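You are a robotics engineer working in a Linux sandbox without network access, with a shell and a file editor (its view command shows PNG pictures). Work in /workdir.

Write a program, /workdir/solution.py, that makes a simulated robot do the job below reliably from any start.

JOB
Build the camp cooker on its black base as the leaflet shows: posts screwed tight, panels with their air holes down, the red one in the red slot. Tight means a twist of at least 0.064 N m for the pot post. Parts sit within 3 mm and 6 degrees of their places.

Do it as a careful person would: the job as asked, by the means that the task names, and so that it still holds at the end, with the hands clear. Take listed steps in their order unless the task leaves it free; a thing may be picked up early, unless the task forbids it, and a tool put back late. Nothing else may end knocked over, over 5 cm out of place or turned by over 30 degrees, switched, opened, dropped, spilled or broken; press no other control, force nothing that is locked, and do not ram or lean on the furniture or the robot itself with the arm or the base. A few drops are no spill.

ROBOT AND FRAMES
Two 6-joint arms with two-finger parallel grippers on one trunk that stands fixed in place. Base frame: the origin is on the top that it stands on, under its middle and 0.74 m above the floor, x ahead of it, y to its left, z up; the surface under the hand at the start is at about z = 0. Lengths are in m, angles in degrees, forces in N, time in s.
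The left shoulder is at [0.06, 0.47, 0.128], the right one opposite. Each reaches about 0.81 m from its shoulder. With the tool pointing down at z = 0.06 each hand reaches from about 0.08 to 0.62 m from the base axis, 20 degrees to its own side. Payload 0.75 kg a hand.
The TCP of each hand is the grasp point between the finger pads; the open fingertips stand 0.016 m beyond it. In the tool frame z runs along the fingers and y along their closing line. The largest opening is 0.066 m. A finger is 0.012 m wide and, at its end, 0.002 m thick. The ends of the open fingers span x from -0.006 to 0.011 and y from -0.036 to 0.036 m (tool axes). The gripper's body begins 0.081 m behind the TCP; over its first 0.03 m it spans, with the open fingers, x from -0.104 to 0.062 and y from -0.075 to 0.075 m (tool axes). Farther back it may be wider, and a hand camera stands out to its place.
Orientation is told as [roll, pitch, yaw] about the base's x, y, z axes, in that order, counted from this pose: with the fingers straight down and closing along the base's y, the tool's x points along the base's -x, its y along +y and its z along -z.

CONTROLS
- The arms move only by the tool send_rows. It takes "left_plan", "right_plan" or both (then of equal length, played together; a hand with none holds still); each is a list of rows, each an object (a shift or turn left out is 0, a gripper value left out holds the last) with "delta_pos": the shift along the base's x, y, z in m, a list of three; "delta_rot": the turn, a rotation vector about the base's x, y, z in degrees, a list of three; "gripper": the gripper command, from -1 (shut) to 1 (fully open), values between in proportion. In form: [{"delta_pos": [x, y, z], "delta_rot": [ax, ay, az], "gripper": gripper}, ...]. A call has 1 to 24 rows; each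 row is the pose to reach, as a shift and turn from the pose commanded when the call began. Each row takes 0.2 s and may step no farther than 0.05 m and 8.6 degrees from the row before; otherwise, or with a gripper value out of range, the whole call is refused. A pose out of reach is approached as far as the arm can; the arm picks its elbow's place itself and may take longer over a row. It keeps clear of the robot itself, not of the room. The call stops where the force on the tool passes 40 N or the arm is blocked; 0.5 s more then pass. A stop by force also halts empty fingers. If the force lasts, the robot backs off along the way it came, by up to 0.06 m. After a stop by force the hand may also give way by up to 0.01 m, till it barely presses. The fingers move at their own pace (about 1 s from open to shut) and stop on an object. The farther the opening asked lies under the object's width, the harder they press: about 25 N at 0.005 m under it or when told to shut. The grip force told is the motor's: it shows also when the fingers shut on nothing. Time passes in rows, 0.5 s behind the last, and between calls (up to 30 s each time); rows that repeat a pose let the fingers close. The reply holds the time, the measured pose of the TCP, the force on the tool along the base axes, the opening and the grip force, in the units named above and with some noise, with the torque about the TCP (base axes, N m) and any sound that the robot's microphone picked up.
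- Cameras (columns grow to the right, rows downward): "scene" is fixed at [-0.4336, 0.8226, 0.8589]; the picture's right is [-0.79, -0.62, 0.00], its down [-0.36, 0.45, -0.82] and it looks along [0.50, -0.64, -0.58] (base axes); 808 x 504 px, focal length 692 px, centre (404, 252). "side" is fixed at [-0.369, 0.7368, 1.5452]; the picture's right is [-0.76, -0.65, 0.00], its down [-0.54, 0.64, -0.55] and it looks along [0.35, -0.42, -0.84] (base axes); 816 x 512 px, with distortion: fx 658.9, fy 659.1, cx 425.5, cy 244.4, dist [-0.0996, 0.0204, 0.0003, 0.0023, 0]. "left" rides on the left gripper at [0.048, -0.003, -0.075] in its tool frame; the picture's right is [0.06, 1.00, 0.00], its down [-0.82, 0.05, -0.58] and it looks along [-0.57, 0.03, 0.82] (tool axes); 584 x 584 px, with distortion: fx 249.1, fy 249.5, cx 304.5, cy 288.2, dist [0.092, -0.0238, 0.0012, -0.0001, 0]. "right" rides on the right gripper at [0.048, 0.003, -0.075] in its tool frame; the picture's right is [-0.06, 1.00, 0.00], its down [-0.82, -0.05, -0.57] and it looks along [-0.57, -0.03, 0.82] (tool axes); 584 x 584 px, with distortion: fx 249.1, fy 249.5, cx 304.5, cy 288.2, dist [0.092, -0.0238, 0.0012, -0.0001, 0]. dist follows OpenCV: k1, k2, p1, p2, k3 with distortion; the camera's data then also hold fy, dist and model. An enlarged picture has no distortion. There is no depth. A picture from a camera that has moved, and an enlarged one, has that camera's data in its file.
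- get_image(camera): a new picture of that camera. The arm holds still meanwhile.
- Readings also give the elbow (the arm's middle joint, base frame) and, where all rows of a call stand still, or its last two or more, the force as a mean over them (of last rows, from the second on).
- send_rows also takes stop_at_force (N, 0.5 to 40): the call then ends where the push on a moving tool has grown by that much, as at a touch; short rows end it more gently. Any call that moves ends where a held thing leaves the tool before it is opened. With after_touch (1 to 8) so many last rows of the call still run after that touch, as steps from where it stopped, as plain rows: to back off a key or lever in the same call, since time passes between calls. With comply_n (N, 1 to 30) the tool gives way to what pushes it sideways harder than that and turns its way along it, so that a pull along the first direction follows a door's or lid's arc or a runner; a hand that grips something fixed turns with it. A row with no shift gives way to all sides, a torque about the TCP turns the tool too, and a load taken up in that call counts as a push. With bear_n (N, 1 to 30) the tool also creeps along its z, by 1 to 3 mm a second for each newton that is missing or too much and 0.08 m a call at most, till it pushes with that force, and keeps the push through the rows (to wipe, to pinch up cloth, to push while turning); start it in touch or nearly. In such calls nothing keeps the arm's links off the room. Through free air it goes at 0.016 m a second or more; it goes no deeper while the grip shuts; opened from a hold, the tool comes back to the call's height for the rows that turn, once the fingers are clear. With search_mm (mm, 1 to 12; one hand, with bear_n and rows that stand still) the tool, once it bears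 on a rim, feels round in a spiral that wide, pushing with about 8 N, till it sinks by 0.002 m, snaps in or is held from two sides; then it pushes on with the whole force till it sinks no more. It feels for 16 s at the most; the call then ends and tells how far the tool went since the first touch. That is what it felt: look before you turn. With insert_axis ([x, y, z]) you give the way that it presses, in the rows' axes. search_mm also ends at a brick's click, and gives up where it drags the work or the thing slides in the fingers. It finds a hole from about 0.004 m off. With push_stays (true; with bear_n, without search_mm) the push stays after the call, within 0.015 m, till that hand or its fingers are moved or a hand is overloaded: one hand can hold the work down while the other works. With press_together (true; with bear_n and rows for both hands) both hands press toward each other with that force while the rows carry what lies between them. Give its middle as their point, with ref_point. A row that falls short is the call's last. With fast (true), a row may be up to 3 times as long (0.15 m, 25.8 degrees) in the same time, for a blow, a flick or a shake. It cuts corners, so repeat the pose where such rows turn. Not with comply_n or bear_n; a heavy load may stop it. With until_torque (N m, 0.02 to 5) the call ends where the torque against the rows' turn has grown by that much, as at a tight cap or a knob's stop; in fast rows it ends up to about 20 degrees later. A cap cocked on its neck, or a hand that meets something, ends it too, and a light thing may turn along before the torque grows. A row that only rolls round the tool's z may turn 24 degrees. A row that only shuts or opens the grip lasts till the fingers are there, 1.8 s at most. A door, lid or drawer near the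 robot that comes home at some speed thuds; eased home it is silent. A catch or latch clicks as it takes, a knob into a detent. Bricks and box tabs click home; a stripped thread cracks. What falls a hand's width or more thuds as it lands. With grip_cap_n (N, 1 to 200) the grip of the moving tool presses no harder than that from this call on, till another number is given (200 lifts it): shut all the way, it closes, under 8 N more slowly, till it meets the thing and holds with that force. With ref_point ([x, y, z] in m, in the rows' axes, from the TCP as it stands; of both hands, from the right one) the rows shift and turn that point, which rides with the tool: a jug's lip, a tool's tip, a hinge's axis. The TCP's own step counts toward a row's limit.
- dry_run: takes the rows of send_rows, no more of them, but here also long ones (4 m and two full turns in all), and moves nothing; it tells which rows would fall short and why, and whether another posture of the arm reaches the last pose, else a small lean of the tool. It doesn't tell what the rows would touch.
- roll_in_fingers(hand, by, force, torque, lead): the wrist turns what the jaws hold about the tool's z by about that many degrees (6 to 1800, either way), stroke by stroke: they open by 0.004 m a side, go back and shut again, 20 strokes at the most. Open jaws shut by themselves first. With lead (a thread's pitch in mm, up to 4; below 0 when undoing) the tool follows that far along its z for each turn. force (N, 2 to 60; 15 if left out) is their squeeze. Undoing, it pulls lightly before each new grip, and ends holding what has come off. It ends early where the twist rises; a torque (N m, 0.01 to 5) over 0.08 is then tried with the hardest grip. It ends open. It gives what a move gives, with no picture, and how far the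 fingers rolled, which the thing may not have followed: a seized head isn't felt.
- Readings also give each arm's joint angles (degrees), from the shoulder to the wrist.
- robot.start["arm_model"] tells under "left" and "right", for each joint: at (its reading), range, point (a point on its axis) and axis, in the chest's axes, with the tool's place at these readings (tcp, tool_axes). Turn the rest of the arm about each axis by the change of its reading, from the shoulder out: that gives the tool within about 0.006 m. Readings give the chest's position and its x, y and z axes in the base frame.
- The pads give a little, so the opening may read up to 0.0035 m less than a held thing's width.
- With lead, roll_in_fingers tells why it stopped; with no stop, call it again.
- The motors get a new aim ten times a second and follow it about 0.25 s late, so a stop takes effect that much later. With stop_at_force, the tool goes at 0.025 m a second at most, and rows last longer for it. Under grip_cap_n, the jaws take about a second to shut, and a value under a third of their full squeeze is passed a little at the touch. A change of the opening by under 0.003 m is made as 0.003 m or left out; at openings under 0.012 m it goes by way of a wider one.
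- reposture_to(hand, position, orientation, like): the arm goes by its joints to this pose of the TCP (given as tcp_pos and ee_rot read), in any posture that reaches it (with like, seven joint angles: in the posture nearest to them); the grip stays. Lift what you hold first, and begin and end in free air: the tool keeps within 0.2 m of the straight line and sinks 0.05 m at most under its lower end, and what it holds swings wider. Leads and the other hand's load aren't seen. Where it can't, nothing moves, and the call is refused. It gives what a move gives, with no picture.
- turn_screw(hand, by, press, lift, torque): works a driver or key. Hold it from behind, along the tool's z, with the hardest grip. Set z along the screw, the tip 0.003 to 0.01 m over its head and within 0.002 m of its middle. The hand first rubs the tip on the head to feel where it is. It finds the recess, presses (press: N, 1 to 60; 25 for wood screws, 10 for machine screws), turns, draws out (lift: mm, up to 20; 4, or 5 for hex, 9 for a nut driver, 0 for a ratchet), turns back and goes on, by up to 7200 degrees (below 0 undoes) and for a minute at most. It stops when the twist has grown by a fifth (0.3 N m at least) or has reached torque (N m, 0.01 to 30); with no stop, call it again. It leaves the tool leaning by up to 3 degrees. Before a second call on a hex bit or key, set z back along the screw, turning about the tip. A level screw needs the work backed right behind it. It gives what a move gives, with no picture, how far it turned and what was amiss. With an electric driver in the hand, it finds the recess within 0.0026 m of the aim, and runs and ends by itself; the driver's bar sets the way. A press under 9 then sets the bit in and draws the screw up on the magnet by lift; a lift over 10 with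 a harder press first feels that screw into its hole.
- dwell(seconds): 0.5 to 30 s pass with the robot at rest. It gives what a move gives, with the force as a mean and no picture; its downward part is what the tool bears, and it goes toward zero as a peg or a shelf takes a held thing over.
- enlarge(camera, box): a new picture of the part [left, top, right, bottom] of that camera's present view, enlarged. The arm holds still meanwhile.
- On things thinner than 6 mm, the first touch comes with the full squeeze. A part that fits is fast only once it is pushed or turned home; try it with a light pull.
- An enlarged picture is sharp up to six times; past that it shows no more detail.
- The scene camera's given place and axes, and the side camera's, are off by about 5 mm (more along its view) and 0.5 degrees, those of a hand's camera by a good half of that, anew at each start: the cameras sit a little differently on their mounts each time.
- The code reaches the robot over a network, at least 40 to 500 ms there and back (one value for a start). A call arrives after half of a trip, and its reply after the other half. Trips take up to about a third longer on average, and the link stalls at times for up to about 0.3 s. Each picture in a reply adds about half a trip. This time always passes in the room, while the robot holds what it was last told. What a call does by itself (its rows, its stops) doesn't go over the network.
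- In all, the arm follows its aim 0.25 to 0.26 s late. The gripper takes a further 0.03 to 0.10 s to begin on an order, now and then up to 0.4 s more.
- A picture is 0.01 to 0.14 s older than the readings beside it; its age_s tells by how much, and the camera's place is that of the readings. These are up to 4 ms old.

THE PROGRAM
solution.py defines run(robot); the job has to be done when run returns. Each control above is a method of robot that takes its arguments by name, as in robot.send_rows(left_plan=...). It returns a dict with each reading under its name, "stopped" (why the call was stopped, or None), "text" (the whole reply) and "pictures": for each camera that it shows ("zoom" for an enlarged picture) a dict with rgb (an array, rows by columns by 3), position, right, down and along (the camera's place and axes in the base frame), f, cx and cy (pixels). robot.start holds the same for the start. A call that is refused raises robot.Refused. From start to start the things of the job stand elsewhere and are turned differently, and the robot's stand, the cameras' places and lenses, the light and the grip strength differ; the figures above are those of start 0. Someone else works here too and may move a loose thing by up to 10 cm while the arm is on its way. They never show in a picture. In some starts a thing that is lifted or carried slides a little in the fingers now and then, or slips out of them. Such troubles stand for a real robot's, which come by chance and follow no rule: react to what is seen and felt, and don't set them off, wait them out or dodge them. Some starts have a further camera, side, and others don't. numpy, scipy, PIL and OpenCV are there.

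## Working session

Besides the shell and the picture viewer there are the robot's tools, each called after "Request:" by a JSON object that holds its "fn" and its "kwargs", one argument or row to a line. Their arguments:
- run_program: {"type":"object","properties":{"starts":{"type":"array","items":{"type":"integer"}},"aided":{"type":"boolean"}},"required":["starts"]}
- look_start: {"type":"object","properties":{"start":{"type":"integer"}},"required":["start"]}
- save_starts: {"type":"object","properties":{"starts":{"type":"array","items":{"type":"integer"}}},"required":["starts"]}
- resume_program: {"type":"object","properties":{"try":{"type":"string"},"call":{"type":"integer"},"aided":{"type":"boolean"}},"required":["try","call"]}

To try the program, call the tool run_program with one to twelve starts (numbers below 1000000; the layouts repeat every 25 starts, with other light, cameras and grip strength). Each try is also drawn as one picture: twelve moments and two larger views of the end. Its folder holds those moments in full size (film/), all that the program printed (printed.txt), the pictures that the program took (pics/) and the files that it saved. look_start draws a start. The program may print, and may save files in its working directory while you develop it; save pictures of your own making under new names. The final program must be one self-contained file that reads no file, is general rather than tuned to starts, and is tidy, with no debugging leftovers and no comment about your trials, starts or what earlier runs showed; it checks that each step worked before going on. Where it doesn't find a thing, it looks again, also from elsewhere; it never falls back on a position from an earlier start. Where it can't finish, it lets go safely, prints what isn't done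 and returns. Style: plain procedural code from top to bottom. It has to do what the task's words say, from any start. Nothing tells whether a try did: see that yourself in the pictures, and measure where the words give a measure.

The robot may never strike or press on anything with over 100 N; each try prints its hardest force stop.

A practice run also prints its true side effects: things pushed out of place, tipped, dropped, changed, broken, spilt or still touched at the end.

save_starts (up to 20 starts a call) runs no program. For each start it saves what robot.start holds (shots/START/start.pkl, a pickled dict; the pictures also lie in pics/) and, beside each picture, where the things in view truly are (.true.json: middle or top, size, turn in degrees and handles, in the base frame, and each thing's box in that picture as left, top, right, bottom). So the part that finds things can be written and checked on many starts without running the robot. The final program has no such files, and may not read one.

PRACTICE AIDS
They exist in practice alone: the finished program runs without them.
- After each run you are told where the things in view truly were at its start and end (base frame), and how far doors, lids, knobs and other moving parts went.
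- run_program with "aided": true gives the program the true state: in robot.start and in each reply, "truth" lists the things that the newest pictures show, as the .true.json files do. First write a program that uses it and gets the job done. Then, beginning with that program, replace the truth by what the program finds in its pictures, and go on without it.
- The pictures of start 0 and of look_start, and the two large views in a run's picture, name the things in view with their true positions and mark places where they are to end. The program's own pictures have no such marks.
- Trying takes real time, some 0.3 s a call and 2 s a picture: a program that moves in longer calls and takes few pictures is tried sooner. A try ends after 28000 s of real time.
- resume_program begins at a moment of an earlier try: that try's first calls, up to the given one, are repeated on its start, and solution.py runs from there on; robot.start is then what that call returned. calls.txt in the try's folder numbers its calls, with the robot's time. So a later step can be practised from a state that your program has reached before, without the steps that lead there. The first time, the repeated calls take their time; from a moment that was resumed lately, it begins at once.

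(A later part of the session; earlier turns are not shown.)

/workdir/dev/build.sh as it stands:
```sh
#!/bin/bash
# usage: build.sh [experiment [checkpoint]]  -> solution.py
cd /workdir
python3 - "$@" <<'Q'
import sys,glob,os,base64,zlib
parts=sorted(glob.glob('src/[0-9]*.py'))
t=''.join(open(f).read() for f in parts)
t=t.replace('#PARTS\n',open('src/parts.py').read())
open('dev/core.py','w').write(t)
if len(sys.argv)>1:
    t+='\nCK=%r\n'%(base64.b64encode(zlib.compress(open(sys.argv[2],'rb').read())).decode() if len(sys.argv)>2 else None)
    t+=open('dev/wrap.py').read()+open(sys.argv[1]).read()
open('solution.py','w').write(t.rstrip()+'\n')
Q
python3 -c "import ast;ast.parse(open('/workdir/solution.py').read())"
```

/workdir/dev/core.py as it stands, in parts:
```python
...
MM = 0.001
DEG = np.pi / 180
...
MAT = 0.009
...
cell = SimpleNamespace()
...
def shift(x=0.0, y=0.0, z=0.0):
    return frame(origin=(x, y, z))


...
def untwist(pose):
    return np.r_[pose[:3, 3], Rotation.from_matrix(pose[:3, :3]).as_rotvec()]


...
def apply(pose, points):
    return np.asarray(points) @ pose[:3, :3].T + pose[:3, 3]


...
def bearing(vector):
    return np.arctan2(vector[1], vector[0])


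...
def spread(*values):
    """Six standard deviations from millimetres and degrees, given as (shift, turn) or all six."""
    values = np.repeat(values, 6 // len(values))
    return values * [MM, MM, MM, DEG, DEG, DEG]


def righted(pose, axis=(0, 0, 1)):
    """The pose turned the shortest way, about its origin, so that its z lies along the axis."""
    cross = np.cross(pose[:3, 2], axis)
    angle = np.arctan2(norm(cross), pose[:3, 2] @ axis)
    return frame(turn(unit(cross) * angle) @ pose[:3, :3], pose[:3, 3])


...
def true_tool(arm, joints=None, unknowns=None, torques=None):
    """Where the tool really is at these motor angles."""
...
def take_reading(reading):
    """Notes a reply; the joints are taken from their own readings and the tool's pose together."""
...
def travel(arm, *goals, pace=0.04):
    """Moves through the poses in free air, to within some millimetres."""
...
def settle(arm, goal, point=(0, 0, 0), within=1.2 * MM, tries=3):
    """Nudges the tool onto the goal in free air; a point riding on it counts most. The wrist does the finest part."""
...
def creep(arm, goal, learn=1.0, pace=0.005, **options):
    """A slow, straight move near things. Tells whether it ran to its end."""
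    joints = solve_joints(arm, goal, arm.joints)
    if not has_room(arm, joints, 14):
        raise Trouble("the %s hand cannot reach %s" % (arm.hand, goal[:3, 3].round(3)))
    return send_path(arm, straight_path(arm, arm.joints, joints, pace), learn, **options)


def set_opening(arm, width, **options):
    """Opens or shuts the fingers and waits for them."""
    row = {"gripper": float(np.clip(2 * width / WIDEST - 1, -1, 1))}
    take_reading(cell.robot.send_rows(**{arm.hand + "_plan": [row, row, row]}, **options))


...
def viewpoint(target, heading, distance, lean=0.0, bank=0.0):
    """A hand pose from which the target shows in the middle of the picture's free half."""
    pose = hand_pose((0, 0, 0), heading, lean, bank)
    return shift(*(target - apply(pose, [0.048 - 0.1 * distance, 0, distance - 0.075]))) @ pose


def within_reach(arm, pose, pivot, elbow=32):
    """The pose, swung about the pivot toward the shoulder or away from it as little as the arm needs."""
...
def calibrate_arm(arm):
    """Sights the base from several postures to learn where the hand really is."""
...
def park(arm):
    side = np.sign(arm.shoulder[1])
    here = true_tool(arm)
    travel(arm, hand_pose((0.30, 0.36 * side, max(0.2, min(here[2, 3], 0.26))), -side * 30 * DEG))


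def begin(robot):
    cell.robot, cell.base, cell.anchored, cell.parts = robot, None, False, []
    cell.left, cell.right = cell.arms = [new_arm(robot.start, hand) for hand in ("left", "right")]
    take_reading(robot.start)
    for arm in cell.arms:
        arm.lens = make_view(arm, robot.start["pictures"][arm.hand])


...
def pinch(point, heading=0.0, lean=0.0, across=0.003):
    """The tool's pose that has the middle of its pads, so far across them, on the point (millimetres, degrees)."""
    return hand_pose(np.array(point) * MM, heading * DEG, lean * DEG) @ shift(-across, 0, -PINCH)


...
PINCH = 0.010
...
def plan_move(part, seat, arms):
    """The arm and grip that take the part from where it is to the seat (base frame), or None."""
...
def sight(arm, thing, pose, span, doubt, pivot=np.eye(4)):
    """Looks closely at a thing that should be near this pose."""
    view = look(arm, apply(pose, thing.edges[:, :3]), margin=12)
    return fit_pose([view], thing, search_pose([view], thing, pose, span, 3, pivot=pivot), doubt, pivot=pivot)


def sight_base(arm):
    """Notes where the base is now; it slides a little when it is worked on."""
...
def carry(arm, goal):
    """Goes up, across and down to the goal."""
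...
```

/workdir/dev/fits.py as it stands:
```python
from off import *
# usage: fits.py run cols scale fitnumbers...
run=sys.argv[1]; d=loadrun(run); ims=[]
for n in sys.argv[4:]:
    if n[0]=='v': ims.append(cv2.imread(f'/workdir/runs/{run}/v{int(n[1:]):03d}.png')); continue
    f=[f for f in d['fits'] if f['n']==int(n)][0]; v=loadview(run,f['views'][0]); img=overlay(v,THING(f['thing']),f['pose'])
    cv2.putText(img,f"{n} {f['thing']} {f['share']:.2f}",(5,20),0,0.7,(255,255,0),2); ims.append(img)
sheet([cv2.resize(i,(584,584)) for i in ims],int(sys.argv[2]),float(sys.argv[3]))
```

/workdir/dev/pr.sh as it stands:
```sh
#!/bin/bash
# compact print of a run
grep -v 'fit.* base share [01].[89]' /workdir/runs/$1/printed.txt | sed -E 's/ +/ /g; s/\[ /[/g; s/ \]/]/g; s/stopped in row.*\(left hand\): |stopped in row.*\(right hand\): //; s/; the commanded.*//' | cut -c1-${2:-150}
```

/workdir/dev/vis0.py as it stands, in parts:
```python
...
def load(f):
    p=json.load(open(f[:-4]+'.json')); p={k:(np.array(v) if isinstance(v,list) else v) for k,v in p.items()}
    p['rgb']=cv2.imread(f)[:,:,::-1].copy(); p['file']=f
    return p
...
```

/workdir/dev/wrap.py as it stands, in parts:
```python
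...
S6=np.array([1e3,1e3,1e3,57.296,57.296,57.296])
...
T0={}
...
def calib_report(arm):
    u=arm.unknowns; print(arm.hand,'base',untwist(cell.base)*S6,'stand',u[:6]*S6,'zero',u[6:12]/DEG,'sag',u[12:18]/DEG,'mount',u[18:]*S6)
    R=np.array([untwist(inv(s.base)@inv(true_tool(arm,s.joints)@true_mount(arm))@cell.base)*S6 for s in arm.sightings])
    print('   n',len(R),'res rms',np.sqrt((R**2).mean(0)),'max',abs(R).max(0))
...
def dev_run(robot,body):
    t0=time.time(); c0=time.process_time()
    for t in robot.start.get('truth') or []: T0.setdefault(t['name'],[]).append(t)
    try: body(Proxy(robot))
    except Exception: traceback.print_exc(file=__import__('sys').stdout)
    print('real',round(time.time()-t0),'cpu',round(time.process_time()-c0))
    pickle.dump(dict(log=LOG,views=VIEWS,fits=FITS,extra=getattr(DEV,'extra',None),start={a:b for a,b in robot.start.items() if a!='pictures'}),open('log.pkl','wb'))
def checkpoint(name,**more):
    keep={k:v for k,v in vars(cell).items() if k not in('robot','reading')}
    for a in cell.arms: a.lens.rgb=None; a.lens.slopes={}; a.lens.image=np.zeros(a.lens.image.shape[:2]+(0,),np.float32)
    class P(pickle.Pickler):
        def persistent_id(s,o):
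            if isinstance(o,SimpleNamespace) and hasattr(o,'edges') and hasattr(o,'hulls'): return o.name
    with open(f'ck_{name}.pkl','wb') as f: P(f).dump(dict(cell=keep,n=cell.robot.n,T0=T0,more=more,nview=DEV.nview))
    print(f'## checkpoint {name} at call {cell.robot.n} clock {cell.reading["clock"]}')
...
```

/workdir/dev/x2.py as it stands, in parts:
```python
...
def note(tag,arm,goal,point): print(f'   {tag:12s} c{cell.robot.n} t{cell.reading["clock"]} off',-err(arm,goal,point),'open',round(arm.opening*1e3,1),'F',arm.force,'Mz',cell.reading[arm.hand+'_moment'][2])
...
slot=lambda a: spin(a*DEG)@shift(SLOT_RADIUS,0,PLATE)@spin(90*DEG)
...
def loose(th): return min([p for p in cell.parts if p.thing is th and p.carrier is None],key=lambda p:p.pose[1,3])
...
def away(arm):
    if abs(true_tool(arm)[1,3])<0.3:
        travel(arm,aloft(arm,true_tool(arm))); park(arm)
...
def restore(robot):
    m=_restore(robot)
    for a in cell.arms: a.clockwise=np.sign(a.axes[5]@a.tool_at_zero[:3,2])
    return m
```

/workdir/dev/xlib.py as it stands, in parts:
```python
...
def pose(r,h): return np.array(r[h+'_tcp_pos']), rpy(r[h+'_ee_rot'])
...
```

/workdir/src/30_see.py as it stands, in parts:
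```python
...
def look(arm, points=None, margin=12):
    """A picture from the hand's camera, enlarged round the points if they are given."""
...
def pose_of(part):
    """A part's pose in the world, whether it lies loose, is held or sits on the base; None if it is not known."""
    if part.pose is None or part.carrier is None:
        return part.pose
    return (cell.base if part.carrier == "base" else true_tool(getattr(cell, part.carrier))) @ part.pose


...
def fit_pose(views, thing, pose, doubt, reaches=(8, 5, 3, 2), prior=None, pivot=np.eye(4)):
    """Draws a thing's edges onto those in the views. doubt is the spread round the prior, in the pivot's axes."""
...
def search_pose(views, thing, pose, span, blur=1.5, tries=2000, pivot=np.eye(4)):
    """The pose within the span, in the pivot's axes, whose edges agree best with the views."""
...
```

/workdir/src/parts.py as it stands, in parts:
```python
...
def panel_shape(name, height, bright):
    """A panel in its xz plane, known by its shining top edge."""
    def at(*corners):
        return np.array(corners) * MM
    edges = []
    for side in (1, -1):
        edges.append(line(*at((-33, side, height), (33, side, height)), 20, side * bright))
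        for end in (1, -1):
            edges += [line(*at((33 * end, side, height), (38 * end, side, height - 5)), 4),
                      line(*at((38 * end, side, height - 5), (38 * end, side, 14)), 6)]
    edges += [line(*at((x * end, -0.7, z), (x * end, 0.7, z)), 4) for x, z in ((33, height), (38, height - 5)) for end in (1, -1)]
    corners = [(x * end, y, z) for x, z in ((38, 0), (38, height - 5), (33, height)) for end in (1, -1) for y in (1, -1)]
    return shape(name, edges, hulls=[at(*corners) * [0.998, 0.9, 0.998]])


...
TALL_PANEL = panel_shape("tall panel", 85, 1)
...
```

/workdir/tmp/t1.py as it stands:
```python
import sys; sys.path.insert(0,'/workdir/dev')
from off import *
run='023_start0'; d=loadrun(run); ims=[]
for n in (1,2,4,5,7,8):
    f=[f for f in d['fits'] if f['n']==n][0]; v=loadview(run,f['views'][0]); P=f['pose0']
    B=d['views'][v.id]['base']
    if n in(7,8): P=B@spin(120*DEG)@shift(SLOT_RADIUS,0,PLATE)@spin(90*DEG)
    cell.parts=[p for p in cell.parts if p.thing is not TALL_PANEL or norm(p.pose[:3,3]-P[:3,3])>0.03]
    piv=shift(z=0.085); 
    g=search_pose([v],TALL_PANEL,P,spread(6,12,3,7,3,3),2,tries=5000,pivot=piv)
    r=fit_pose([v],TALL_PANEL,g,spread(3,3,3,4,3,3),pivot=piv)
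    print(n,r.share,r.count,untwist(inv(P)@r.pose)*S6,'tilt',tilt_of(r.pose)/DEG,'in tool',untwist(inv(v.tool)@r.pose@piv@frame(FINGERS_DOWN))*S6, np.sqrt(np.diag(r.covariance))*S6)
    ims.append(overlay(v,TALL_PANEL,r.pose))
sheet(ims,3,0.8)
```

View /workdir/tmp/m.png

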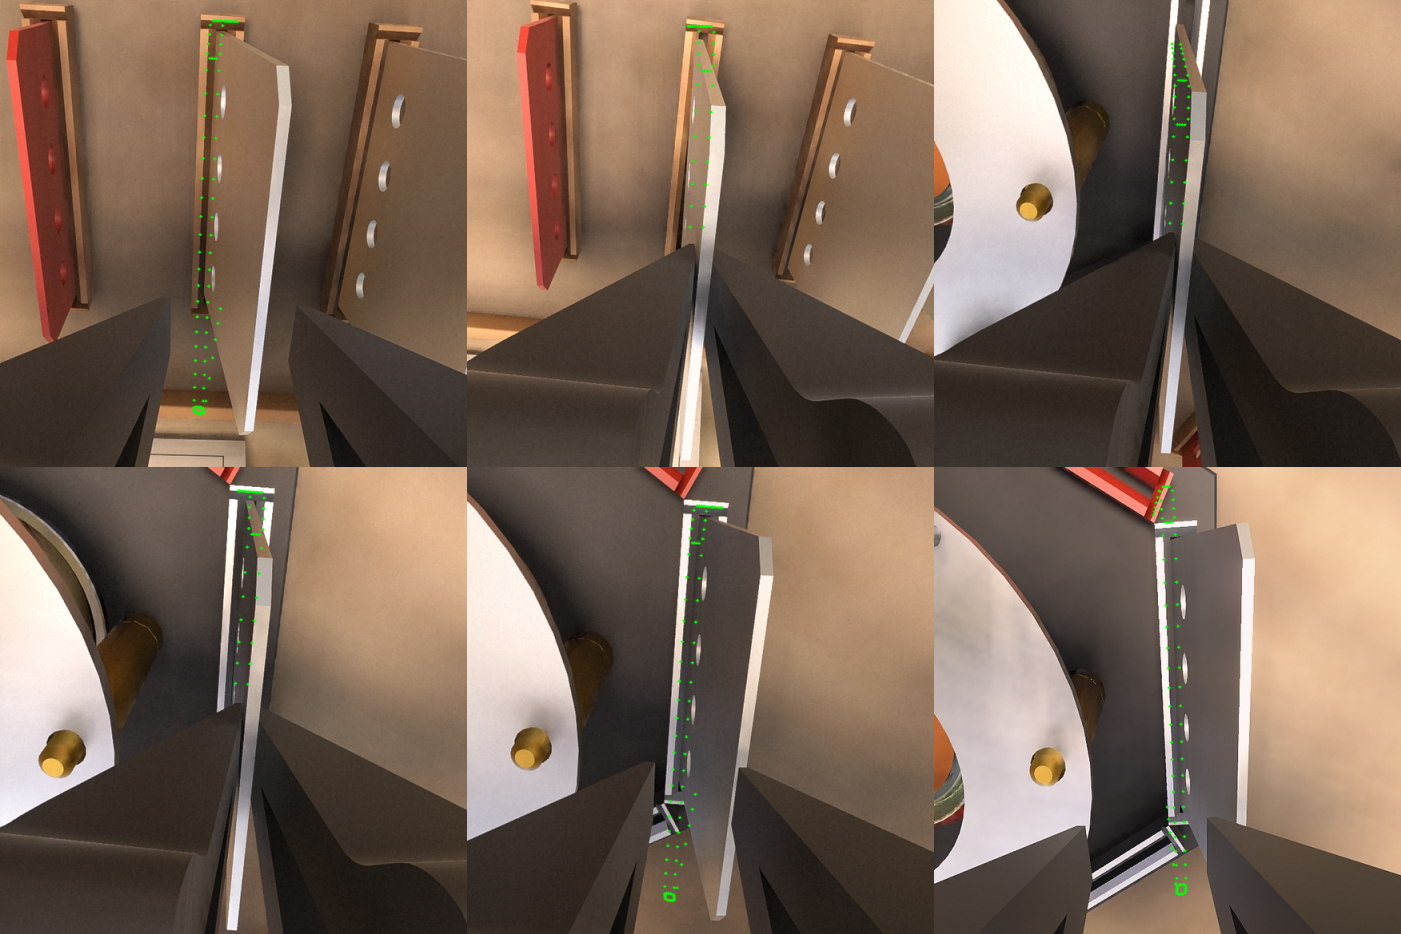

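```bash
cd /workdir && sed -i 's/20, side \* bright))/20, -side * bright))/' src/parts.py && dev/build.sh && python3 - <<'Q'
p='/workdir/tmp/t1.py'; t=open(p).read()
t=t.replace("    cell.parts=[p","    if n==1: P=[p.pose for p in cell.parts if p.thing is TALL_PANEL][0]; P=min([p.pose for p in cell.parts if p.thing is TALL_PANEL],key=lambda p:p[1,3])\n    if n in(2,4,5): P=v.tool@inv(pinch((0,0,77)))\n    cell.parts=[p")
open(p,'w').write(t)
Q
python3 tmp/t1.py
```

```text
1 0.9777777777777777 88 [-0.23 -3.34  0.04 -6.29 -0.18 -0.03] tilt 6.2933806855006935 in tool [ 0.58  7.24 36.08  6.36  0.81 -0.53] [0.04 0.04 0.13 0.18 0.12 0.08]
2 0.8611111111111112 31 [3.5  0.19 3.02 0.11 1.84 0.05] tilt 0.6471915648405913 in tool [-3.24  0.02 -0.98 -0.11  1.84 -0.05] [0.28 0.23 1.81 0.48 1.12 0.33]
4 1.0 36 [3.96 0.39 2.88 0.22 1.55 0.1 ] tilt 2.966145594932953 in tool [-3.27  0.06 -0.84 -0.22  1.55 -0.1 ] [0.31 0.22 1.6  0.47 1.13 0.33]
5 0.7777777777777778 28 [4.84 7.08 1.59 4.54 0.93 0.87] tilt 3.908062744101383 in tool [-3.27  0.36  0.69 -4.54  0.93 -0.87] [0.32 0.25 1.78 0.13 1.21 0.47]
7 0.9315068493150684 68 [ 0.2   0.57  0.37  6.27  0.24 -0.04] tilt 6.272021286666084 in tool [  -1.1     9.61   34.36    4.1     6.75 -179.22] [0.04 0.04 0.12 0.18 0.11 0.08]
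8 0.9583333333333334 46 [ 0.26  0.9  -0.27  6.39  0.11 -0.01] tilt 6.391835442547919 in tool [   9.11   19.79   41.54    1.45   10.4  -179.58] [0.06 0.35 1.37 0.39 0.13 0.12]
```

View /workdir/tmp/m.png

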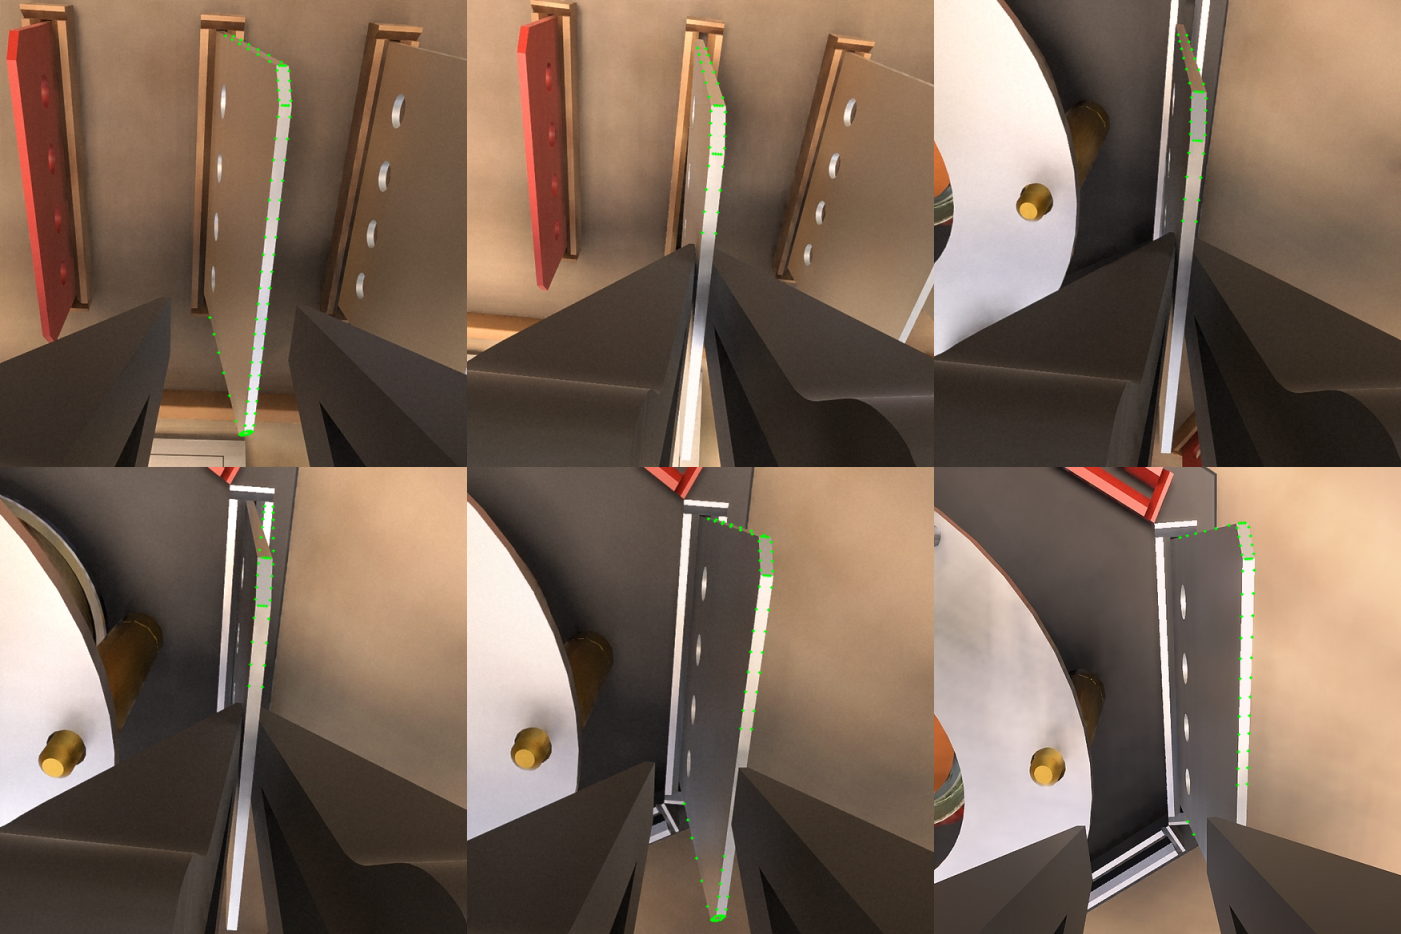

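```bash
cd /workdir && python3 - <<'Q'
import pickle,numpy as np
for run in ('020_start0','022_start0','023_start0'):
    d=pickle.load(open(f'/workdir/runs/{run}/log.pkl','rb')); last={}
    for l in d['log']:
        for t in l['r'].get('truth') or []:
            if 'panel' in t['name']:
                k=round((t['centre'][1]-0.148)/0.045) if t['centre'][0]>0.39 and t['centre'][2]<0.055 else 'x'
                v=(t['centre'],t['tilt'],t['yaw'])
                if last.get(k)!=v: print(run,l['n'],l['r'].get('clock'),k,v,t['size']); last[k]=v
Q
cat shots/0/pics/000_scene.true.json | python3 -c "
import json,sys
J=json.load(sys.stdin); print({k:v for k,v in J.items() if k!='things'})
for t in J['things']:
    if 'panel' in t['name'] or 'base' in t['name']: print(t)" | cut -c1-400 | head -5
```

```text
020_start0 48 91.0 -1 ([0.4, 0.1, 0.032], 0, 0.0) [0.076, 0.002, 0.045]
020_start0 48 91.0 0 ([0.4, 0.148, 0.052], 3, 0.0) [0.076, 0.002, 0.085]
020_start0 48 91.0 1 ([0.4, 0.193, 0.052], 3, 0.0) [0.076, 0.002, 0.085]
020_start0 48 91.0 2 ([0.4, 0.238, 0.052], 3, 0.0) [0.076, 0.002, 0.085]
020_start0 48 91.0 3 ([0.4, 0.283, 0.052], 3, 0.0) [0.076, 0.002, 0.085]
020_start0 48 91.0 4 ([0.4, 0.328, 0.052], 3, 0.0) [0.076, 0.002, 0.085]
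020_start0 75 133.9 0 ([0.4, 0.148, 0.052], 4, 0.0) [0.076, 0.002, 0.085]
020_start0 75 133.9 1 ([0.4, 0.193, 0.052], 4, 0.0) [0.076, 0.002, 0.085]
020_start0 75 133.9 2 ([0.4, 0.238, 0.052], 4, 0.0) [0.076, 0.002, 0.085]
020_start0 75 133.9 3 ([0.4, 0.283, 0.052], 4, 0.0) [0.076, 0.002, 0.085]
020_start0 75 133.9 4 ([0.4, 0.328, 0.052], 4, 0.0) [0.076, 0.002, 0.085]
020_start0 90 158.8 0 ([0.4, 0.148, 0.051], 4, 0.0) [0.076, 0.002, 0.085]
020_start0 90 158.8 1 ([0.4, 0.193, 0.051], 4, 0.0) [0.076, 0.002, 0.085]
020_start0 90 158.8 2 ([0.4, 0.238, 0.051], 4, 0.0) [0.076, 0.002, 0.085]
020_start0 90 158.8 3 ([0.4, 0.283, 0.051], 4, 0.0) [0.076, 0.002, 0.085]
020_start0 90 158.8 4 ([0.4, 0.328, 0.051], 4, 0.0) [0.076, 0.002, 0.085]
020_start0 140 222.1 0 ([0.4, 0.148, 0.051], 5, 0.0) [0.076, 0.002, 0.085]
020_start0 140 222.1 1 ([0.4, 0.193, 0.051], 5, 0.0) [0.076, 0.002, 0.085]
020_start0 140 222.1 2 ([0.4, 0.238, 0.051], 5, 0.0) [0.076, 0.002, 0.085]
020_start0 140 222.1 3 ([0.4, 0.283, 0.051], 5, 0.0) [0.076, 0.002, 0.085]
020_start0 140 222.1 4 ([0.4, 0.328, 0.051], 5, 0.0) [0.076, 0.002, 0.085]
020_start0 154 241.2 0 ([0.4, 0.149, 0.051], 5, 0.0) [0.076, 0.002, 0.085]
020_start0 154 241.2 1 ([0.4, 0.194, 0.051], 5, 0.0) [0.076, 0.002, 0.085]
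020_start0 154 241.2 2 ([0.4, 0.239, 0.051], 5, 0.0) [0.076, 0.002, 0.085]
020_start0 154 241.2 3 ([0.4, 0.284, 0.051], 5, 0.0) [0.076, 0.002, 0.085]
020_start0 154 241.2 4 ([0.4, 0.329, 0.051], 5, 0.0) [0.076, 0.002, 0.085]
020_start0 159 252.4 0 ([0.4, 0.149, 0.051], 6, 0.0) [0.076, 0.002, 0.085]
020_start0 159 252.4 1 ([0.4, 0.194, 0.051], 6, 0.0) [0.076, 0.002, 0.085]
020_start0 159 252.4 2 ([0.4, 0.239, 0.051], 6, 0.0) [0.076, 0.002, 0.085]
020_start0 159 252.4 3 ([0.4, 0.284, 0.051], 6, 0.0) [0.076, 0.002, 0.085]
020_start0 159 252.4 4 ([0.4, 0.329, 0.051], 6, 0.0) [0.076, 0.002, 0.085]
022_start0 144 225.8 -1 ([0.4, 0.1, 0.032], 0, 0.0) [0.076, 0.002, 0.045]
022_start0 144 225.8 0 ([0.4, 0.148, 0.051], 5, 0.0) [0.076, 0.002, 0.085]
022_start0 144 225.8 1 ([0.4, 0.193, 0.051], 5, 0.0) [0.076, 0.002, 0.085]
022_start0 144 225.8 2 ([0.4, 0.238, 0.051], 5, 0.0) [0.076, 0.002, 0.085]
022_start0 144 225.8 3 ([0.4, 0.283, 0.051], 5, 0.0) [0.076, 0.002, 0.085]
022_start0 144 225.8 4 ([0.4, 0.328, 0.051], 5, 0.0) [0.076, 0.002, 0.085]
022_start0 155 247.5 0 ([0.4, 0.149, 0.051], 5, 0.0) [0.076, 0.002, 0.085]
022_start0 155 247.5 1 ([0.4, 0.194, 0.051], 5, 0.0) [0.076, 0.002, 0.085]
022_start0 155 247.5 2 ([0.4, 0.239, 0.051], 5, 0.0) [0.076, 0.002, 0.085]
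022_start0 155 247.5 3 ([0.4, 0.284, 0.051], 5, 0.0) [0.076, 0.002, 0.085]
022_start0 155 247.5 4 ([0.4, 0.329, 0.051], 5, 0.0) [0.076, 0.002, 0.085]
022_start0 161 260.0 0 ([0.4, 0.149, 0.051], 6, 0.0) [0.076, 0.002, 0.085]
022_start0 161 260.0 1 ([0.4, 0.194, 0.051], 6, 0.0) [0.076, 0.002, 0.085]
022_start0 161 260.0 2 ([0.4, 0.239, 0.051], 6, 0.0) [0.076, 0.002, 0.085]
022_start0 161 260.0 3 ([0.4, 0.284, 0.051], 6, 0.0) [0.076, 0.002, 0.085]
022_start0 161 260.0 4 ([0.4, 0.329, 0.051], 6, 0.0) [0.076, 0.002, 0.085]
023_start0 356 589.9 -1 ([0.4, 0.1, 0.032], 0, 0.0) [0.076, 0.002, 0.045]
023_start0 356 589.9 0 ([0.4, 0.149, 0.051], 6, 0.0) [0.076, 0.002, 0.085]
023_start0 356 589.9 1 ([0.4, 0.194, 0.051], 6, 0.0) [0.076, 0.002, 0.085]
023_start0 356 589.9 2 ([0.4, 0.239, 0.051], 6, 0.0) [0.076, 0.002, 0.085]
023_start0 356 589.9 3 ([0.4, 0.284, 0.051], 6, 0.0) [0.076, 0.002, 0.085]
023_start0 356 589.9 4 ([0.4, 0.329, 0.051], 6, 0.0) [0.076, 0.002, 0.085]
023_start0 364 605.0 0 ([0.4, 0.146, 0.052], 1, 1.0) [0.076, 0.002, 0.085]
023_start0 365 607.2 x ([0.399, 0.146, 0.078], 1, 3.0) [0.076, 0.002, 0.085]
023_start0 367 611.8 x ([0.307, 0.013, 0.088], 4, 27.0) [0.076, 0.002, 0.085]
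023_start0 370 613.8 x ([0.303, 0.013, 0.085], 5, 27.0) [0.076, 0.002, 0.085]
023_start0 371 614.8 x ([0.302, 0.015, 0.082], 5, 27.0) [0.076, 0.002, 0.085]
023_start0 372 615.8 x ([0.302, 0.013, 0.081], 5, 27.0) [0.076, 0.002, 0.085]
023_start0 373 618.0 x ([0.302, 0.012, 0.063], 3, 27.0) [0.076, 0.002, 0.085]
023_start0 375 619.3 x ([0.301, 0.012, 0.063], 3, 27.0) [0.076, 0.002, 0.085]
023_start0 376 620.7 x ([0.299, 0.014, 0.061], 6, 26.0) [0.076, 0.002, 0.085]
023_start0 386 639.7 x ([0.299, 0.014, 0.061], 7, 26.0) [0.076, 0.002, 0.085]
023_start0 389 642.7 x ([0.299, 0.015, 0.061], 7, 26.0) [0.076, 0.002, 0.085]
023_start0 390 644.1 x ([0.299, 0.014, 0.061], 6, 26.0) [0.076, 0.002, 0.085]
{'time_s': 0.0}
{'name': 'low windscreen panel', 'centre': [0.4, 0.1, 0.032], 'size': [0.076, 0.002, 0.045], 'yaw': 0.0, 'tilt': 0, 'foot_top_z': [0.009, 0.054], 'box': [286, 260, 315, 288]}
{'name': 'tall windscreen panel', 'centre': [0.4, 0.148, 0.052], 'size': [0.076, 0.002, 0.085], 'yaw': 0.0, 'tilt': 3, 'foot_top_z': [0.009, 0.094], 'box': [286, 266, 298, 300]}
{'name': 'tall windscreen panel', 'centre': [0.4, 0.193, 0.052], 'size': [0.076, 0.002, 0.085], 'yaw': 0.0, 'tilt': 3, 'foot_top_z': [0.009, 0.094], 'box': [246, 266, 251, 288]}
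{'name': 'tall windscreen panel', 'centre': [0.4, 0.238, 0.052], 'size': [0.076, 0.002, 0.085], 'yaw': 0.0, 'tilt': 3, 'foot_top_z': [0.009, 0.094], 'box': [227, 278, 252, 319]}
```

```bash
cd /workdir && cat > tmp/body.py <<'Q'
def tr(tag):
    t=[t for t in cell.robot.truth if 'tall' in t['name'] and t['centre'][0]<0.39]
    print('  TR',tag,[(x['centre'],x['tilt']) for x in t],cell.reading['left_contact_force'],cell.reading['clock'])
def psight(arm,P,span,doubt):
    return sight(arm,TALL_PANEL,P,span,doubt,shift(z=0.085))
def body(robot):
    restore(robot); away(cell.right)
    part=loose(TALL_PANEL); pl=plan_move(part,slot(120),[cell.left]); arm=pl.arm
    set_opening(arm,0.024); carry(arm,shift(z=0.035)@pl.start@pl.grip)
    view=look(arm,apply(pl.start,TALL_PANEL.edges[:,:3]),margin=30); piv=shift(z=0.085)
    f=fit_pose([view],TALL_PANEL,search_pose([view],TALL_PANEL,pl.start,spread(6,12,3,7,3,3),2,5000,piv),spread(3,3,3,4,3,3),pivot=piv)
    goal=righted(f.pose@shift(z=0.06))@shift(z=-0.06)@pl.grip
    creep(arm,goal@shift(z=-0.022)); creep(arm,goal,learn=0.5); settle(arm,goal,(0,0,PINCH)); tool=true_tool(arm); set_opening(arm,0)
    part.pose,part.carrier=inv(pl.grip),'left'; creep(arm,shift(z=0.03)@goal,pace=0.008)
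    def held():
        pv=inv(part.pose)@shift(0.003,0,PINCH); f=sight(arm,TALL_PANEL,pose_of(part),spread(3,0.3,3,0.3,4,0.3),spread(2,0.2,2,0.3,3,0.3),pv); part.pose=inv(true_tool(arm))@f.pose
    held(); G=lambda h: shift(z=h)@cell.base@pl.seat@inv(part.pose)
    carry(arm,G(0.03)); sight_base(arm); held(); foot=part.pose[:3,3]
    creep(arm,G(0.017),learn=0.6); settle(arm,G(0.017),foot,1.5*MM,2); checkpoint('above')
    for h in (0.004,-0.003,-0.006,-0.012,-0.02):
        creep(arm,G(h),learn=0); note('h%.3f'%h,arm,G(0),foot); look(arm); tr('push')
    creep(arm,shift(z=0.001)@true_tool(arm),learn=0); held(); note('eased',arm,G(0),foot); tr('eased')
    set_opening(arm,0.024); look(arm); tr('open'); creep(arm,shift(z=0.035)@true_tool(arm))
    for k in range(3):
        sight_base(arm); P=cell.base@pl.seat; view=look(arm,apply(P,TALL_PANEL.edges[:,:3]),margin=30)
        f=fit_pose([view],TALL_PANEL,search_pose([view],TALL_PANEL,P,spread(6,12,3,7,3,3),2,5000,piv),spread(3,3,3,4,3,3),pivot=piv); print('  in slot',untwist(inv(P)@f.pose)*S6); tr('wait')
        take_reading(robot.dwell(seconds=10))
def run(robot): dev_run(robot,body)
Q
cat dev/x2.py tmp/body.py > dev/e16.py; dev/build.sh dev/e16.py runs/022_start0/ck_ring.pkl
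```

```text
(no output)
```

Request:
{"fn": "resume_program", "kwargs": {
  "try": "022_start0",
  "call": 355,
  "aided": true
}}

```text
start 0: the program ran to its end; ended at 663 s after 40 calls; force stops 0; side effects: none; picture: runs/024_start0/film.png
truly, at the start (base frame, m): priming pan middle [0.163, -0.089, 0.013], turned 28.0 degrees; red can stove middle [0.43, -0.22, 0.032], turned -90.0 degrees; copper filler cover middle [0.34, -0.22, 0.018], turned -90.0 degrees; pot ring middle [0.222, -0.367, 0.02], turned 100.0 degrees; blue brew pot middle [0.41, -0.359, 0.044], turned -90.0 degrees; blue brew lid middle [0.194, 0.307, 0.024], turned -151.0 degrees; low windscreen panel middle [0.4, 0.1, 0.032], turned 0.0 degrees; tall windscreen panel middle [0.4, 0.148, 0.052], turned 0.0 degrees; tall windscreen panel middle [0.4, 0.193, 0.052], turned 0.0 degrees; tall windscreen panel middle [0.4, 0.238, 0.052], turned 0.0 degrees; tall windscreen panel middle [0.4, 0.283, 0.052], turned 0.0 degrees; tall windscreen panel middle [0.4, 0.328, 0.052], turned 0.0 degrees; pot post middle [0.265, 0.095, 0.051], turned -90.0 degrees; pot post middle [0.265, 0.15, 0.051], turned -90.0 degrees; pot post middle [0.265, 0.205, 0.051], turned -90.0 degrees; cooker base middle [0.335, -0.055, 0.02], turned -90.0 degrees
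truly, at the end (base frame, m): priming pan middle [0.336, -0.061, 0.027], turned -26.0 degrees; red can stove middle [0.336, -0.059, 0.044], turned -123.0 degrees; copper filler cover middle [0.336, -0.061, 0.07], turned -104.0 degrees; pot ring middle [0.337, -0.06, 0.101], turned 146.0 degrees; blue brew pot middle [0.41, -0.359, 0.044], turned -90.0 degrees; blue brew lid middle [0.194, 0.307, 0.024], turned -151.0 degrees; low windscreen panel middle [0.4, 0.1, 0.032], turned 0.0 degrees; tall windscreen panel middle [0.299, 0.014, 0.061], turned 26.0 degrees; tall windscreen panel middle [0.4, 0.194, 0.051], turned 0.0 degrees; tall windscreen panel middle [0.4, 0.239, 0.051], turned 0.0 degrees; tall windscreen panel middle [0.4, 0.284, 0.051], turned 0.0 degrees; tall windscreen panel middle [0.4, 0.329, 0.051], turned 0.0 degrees; pot post middle [0.31, -0.099, 0.061], turned -131.0 degrees; pot post middle [0.383, -0.062, 0.061], turned -79.0 degrees; pot post middle [0.315, -0.017, 0.063], turned -71.0 degrees; cooker base middle [0.336, -0.059, 0.02], turned -94.0 degrees
] tilt 0.1 d [ 0.04  0.2   0.43  0.05 -0.13  0.19]
      fit4 c369 v[113] tall panel share 1.00 n 40 at [296.22  17.95  43.07] tilt 1.5 d [-0.46 -0.47  2.   -0.2   0.17  0.18]
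## checkpoint above at call 371 clock 613.9
   h0.004       c372 t615.7 off [-0.4   0.78  5.96 -0.    0.07  0.11] open 0.9 F [0.  0.1 0.2] Mz -0.02
  TR push [([0.301, 0.011, 0.067], 0)] [0.0, 0.1, 0.2] 615.7
   h-0.003      c374 t617.3 off [-0.12 -0.59  0.28 -0.27 -0.09  0.05] open 1.0 F [ 1.4 -2.2  8.3] Mz 0.03
  TR push [([0.301, 0.011, 0.062], 0)] [1.4, -2.2, 8.3] 617.3
   h-0.006      c376 t618.7 off [ 0.12 -1.24  0.26 -0.44 -0.17  0.05] open 1.0 F [ 0.5 -1.4  9.8] Mz 0.04
  TR push [([0.301, 0.01, 0.062], 0)] [0.5, -1.4, 9.8] 618.7
   h-0.012      c378 t620.5 off [ 1.   -2.83  0.39 -1.15 -0.54 -0.02] open 1.1 F [ 0.5 -0.4 13.8] Mz 0.04
  TR push [([0.301, 0.01, 0.062], 1)] [0.5, -0.4, 13.8] 620.5
   h-0.020      c380 t623.0 off [ 1.91 -4.28  0.24 -1.79 -1.04 -0.21] open 1.3 F [-1.3  3.4 16.6] Mz 0.04
  TR push [([0.302, 0.009, 0.062], 1)] [-1.3, 3.4, 16.6] 623.0
      fit5 c383 v[119] tall panel share 0.85 n 34 at [292.58  15.84  16.87] tilt 2.1 d [-0.3  -0.17  0.94 -0.04  0.09  0.04]
   eased        c383 t624.2 off [-0.74 -2.84 -2.04 -2.06  0.4  -0.3 ] open 1.0 F [-1.8  3.1 -2. ] Mz 0.02
  TR eased [([0.301, 0.01, 0.062], 0)] [-1.8, 3.1, -2.0] 624.2
  TR open [([0.299, 0.014, 0.061], 6)] [-1.0, 0.6, -0.8] 626.0
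      fit6 c387 v[121] base share 0.89 n 133 at [329.72 -50.08   9.19] tilt 0.1 d [-0.05 -0.07 -0.18  0.11 -0.09 -0.01]
      fit7 c388 v[122] tall panel share 0.63 n 19 at [291.79  14.34  18.52] tilt 2.5 d [-0.18  0.92 -0.01  0.37  0.2   0.29]
  in slot [-3.67 -3.33 -0.67 -2.38 -0.8  -0.7 ]
  TR wait [([0.299, 0.014, 0.061], 6)] [0.9, -0.2, -1.1] 629.4
      fit8 c390 v[123] base share 0.86 n 123 at [329.57 -50.16   9.03] tilt 0.1 d [ 0.05  0.04  0.2   0.07 -0.04  0.15]
      fit9 c391 v[124] tall panel share 0.95 n 83 at [293.7   18.33  19.37] tilt 6.3 d [ 0.44 -4.59  1.87 -2.91 -0.27 -0.09]
  in slot [-0.02 -0.68  0.34 -6.31 -0.21 -0.06]
  TR wait [([0.299, 0.014, 0.061], 6)] [-0.6, -0.6, -0.6] 640.5
      fit10 c393 v[125] base share 0.86 n 125 at [329.49 -49.99   9.07] tilt 0.1 d [ 0.01  0.26  0.46  0.08 -0.04  0.26]
      fit11 c394 v[126] tall panel share 0.97 n 85 at [293.6   18.57  19.4 ] tilt 6.3 d [ 0.45 -3.9   1.67 -2.53 -0.33  0.05]
  in slot [ 0.   -0.62  0.33 -6.28 -0.22 -0.05]
  TR wait [([0.299, 0.014, 0.061], 6)] [-0.7, -0.4, 0.2] 651.7
real 108 cpu 2
```

```bash
cd /workdir && dev/pr.sh 024_start0 170
```

```text
 fit1 c360 v[110] tall panel share 0.98 n 88 at [389.9 154.9 9.44] tilt 6.3 d [0.14 0.68 -0.72 0.42 -0.03 -0.08]
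 fit2 c366 v[111] tall panel share 1.00 n 40 at [389.53 161.54 37.46] tilt 0.2 d [0.47 -0.03 0.69 -0.04 -0.34 0.11]
 fit4 c369 v[113] tall panel share 1.00 n 40 at [296.22 17.95 43.07] tilt 1.5 d [-0.46 -0.47 2. -0.2 0.17 0.18]
## checkpoint above at call 371 clock 613.9
 h0.004 c372 t615.7 off [-0.4 0.78 5.96 -0. 0.07 0.11] open 0.9 F [0. 0.1 0.2] Mz -0.02
 TR push [([0.301, 0.011, 0.067], 0)] [0.0, 0.1, 0.2] 615.7
 h-0.003 c374 t617.3 off [-0.12 -0.59 0.28 -0.27 -0.09 0.05] open 1.0 F [1.4 -2.2 8.3] Mz 0.03
 TR push [([0.301, 0.011, 0.062], 0)] [1.4, -2.2, 8.3] 617.3
 h-0.006 c376 t618.7 off [0.12 -1.24 0.26 -0.44 -0.17 0.05] open 1.0 F [0.5 -1.4 9.8] Mz 0.04
 TR push [([0.301, 0.01, 0.062], 0)] [0.5, -1.4, 9.8] 618.7
 h-0.012 c378 t620.5 off [1. -2.83 0.39 -1.15 -0.54 -0.02] open 1.1 F [0.5 -0.4 13.8] Mz 0.04
 TR push [([0.301, 0.01, 0.062], 1)] [0.5, -0.4, 13.8] 620.5
 h-0.020 c380 t623.0 off [1.91 -4.28 0.24 -1.79 -1.04 -0.21] open 1.3 F [-1.3 3.4 16.6] Mz 0.04
 TR push [([0.302, 0.009, 0.062], 1)] [-1.3, 3.4, 16.6] 623.0
 fit5 c383 v[119] tall panel share 0.85 n 34 at [292.58 15.84 16.87] tilt 2.1 d [-0.3 -0.17 0.94 -0.04 0.09 0.04]
 eased c383 t624.2 off [-0.74 -2.84 -2.04 -2.06 0.4 -0.3] open 1.0 F [-1.8 3.1 -2.] Mz 0.02
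 TR eased [([0.301, 0.01, 0.062], 0)] [-1.8, 3.1, -2.0] 624.2
 TR open [([0.299, 0.014, 0.061], 6)] [-1.0, 0.6, -0.8] 626.0
 fit7 c388 v[122] tall panel share 0.63 n 19 at [291.79 14.34 18.52] tilt 2.5 d [-0.18 0.92 -0.01 0.37 0.2 0.29]
 in slot [-3.67 -3.33 -0.67 -2.38 -0.8 -0.7]
 TR wait [([0.299, 0.014, 0.061], 6)] [0.9, -0.2, -1.1] 629.4
 fit9 c391 v[124] tall panel share 0.95 n 83 at [293.7 18.33 19.37] tilt 6.3 d [0.44 -4.59 1.87 -2.91 -0.27 -0.09]
 in slot [-0.02 -0.68 0.34 -6.31 -0.21 -0.06]
 TR wait [([0.299, 0.014, 0.061], 6)] [-0.6, -0.6, -0.6] 640.5
 fit11 c394 v[126] tall panel share 0.97 n 85 at [293.6 18.57 19.4] tilt 6.3 d [0.45 -3.9 1.67 -2.53 -0.33 0.05]
 in slot [0. -0.62 0.33 -6.28 -0.22 -0.05]
 TR wait [([0.299, 0.014, 0.061], 6)] [-0.7, -0.4, 0.2] 651.7
real 108 cpu 2
```

```bash
cd /workdir && python3 dev/fits.py 022_start0 3 0.8 34 35 40 27 31 33
```

```text
(no output)
```

View /workdir/tmp/m.png

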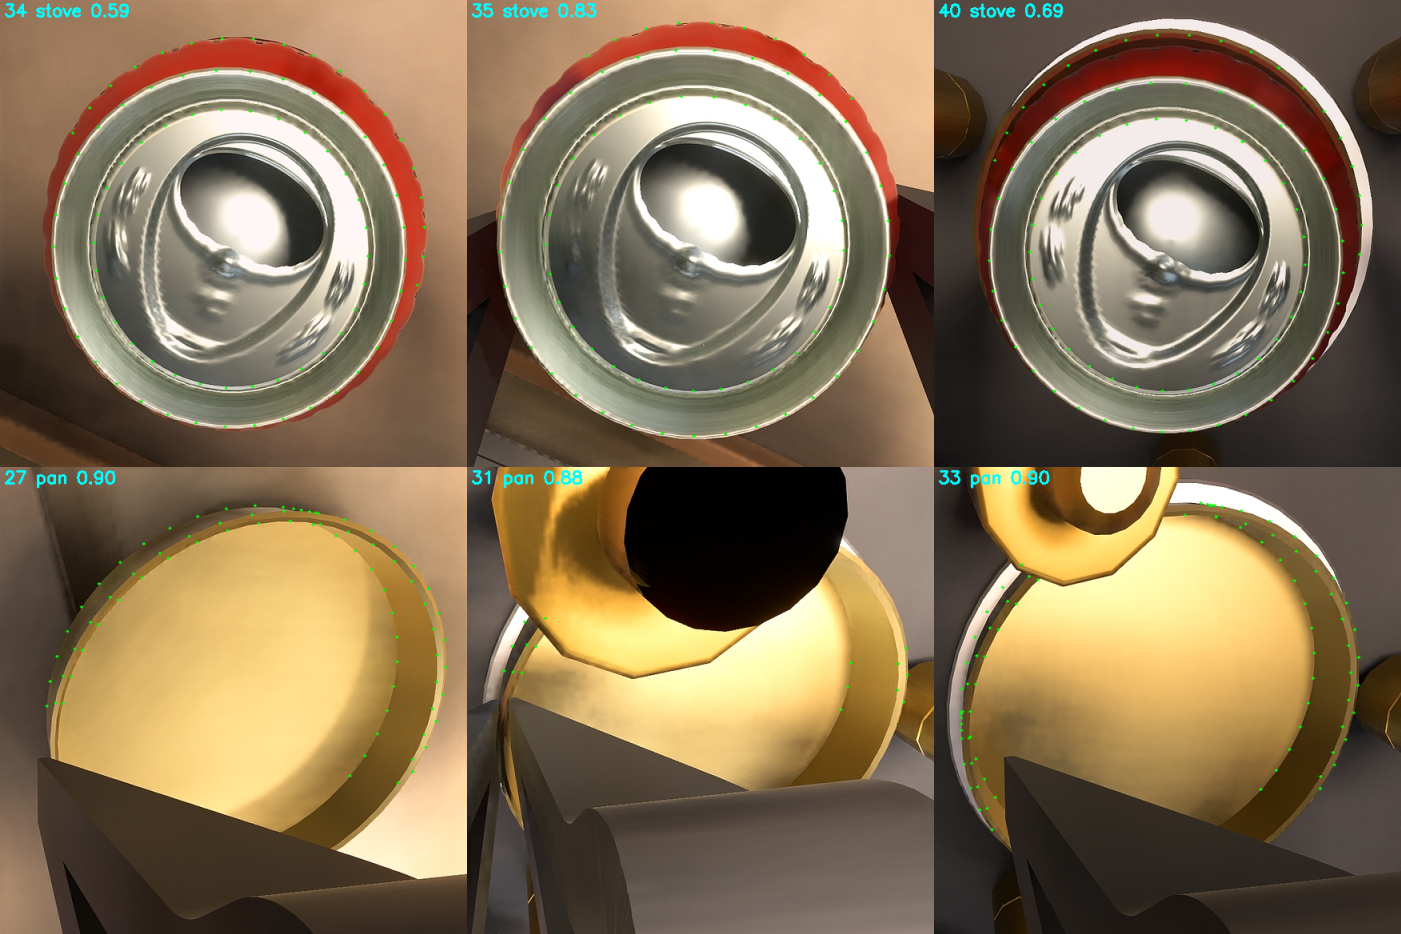

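```bash
cd /workdir && cat > tmp/body.py <<'Q'
def survey_views(arm):
    side=np.sign(arm.shoulder[1]); out=[]
    for x,y in ((0.23,0.04),(0.39,0.22),(0.24,0.35)):
        c=np.array([x,y*side,MAT]); travel(arm,within_reach(arm,viewpoint(c,bearing(c-arm.shoulder),0.30,-20*DEG),c)); out.append(look(arm).id)
    return out
def body(robot):
    DEV.draw=False
    begin(robot); park(cell.left); calibrate_arm(cell.right); ids=survey_views(cell.right); park(cell.right); calibrate_arm(cell.left); ids+=survey_views(cell.left)
    for a in cell.arms: calib_report(a)
    DEV.extra=dict(ids=ids,T0=T0,base=cell.base); checkpoint('cal')
def run(robot): dev_run(robot,body)
Q
cp tmp/body.py dev/e17.py; dev/build.sh dev/e17.py
```

```text
(no output)
```

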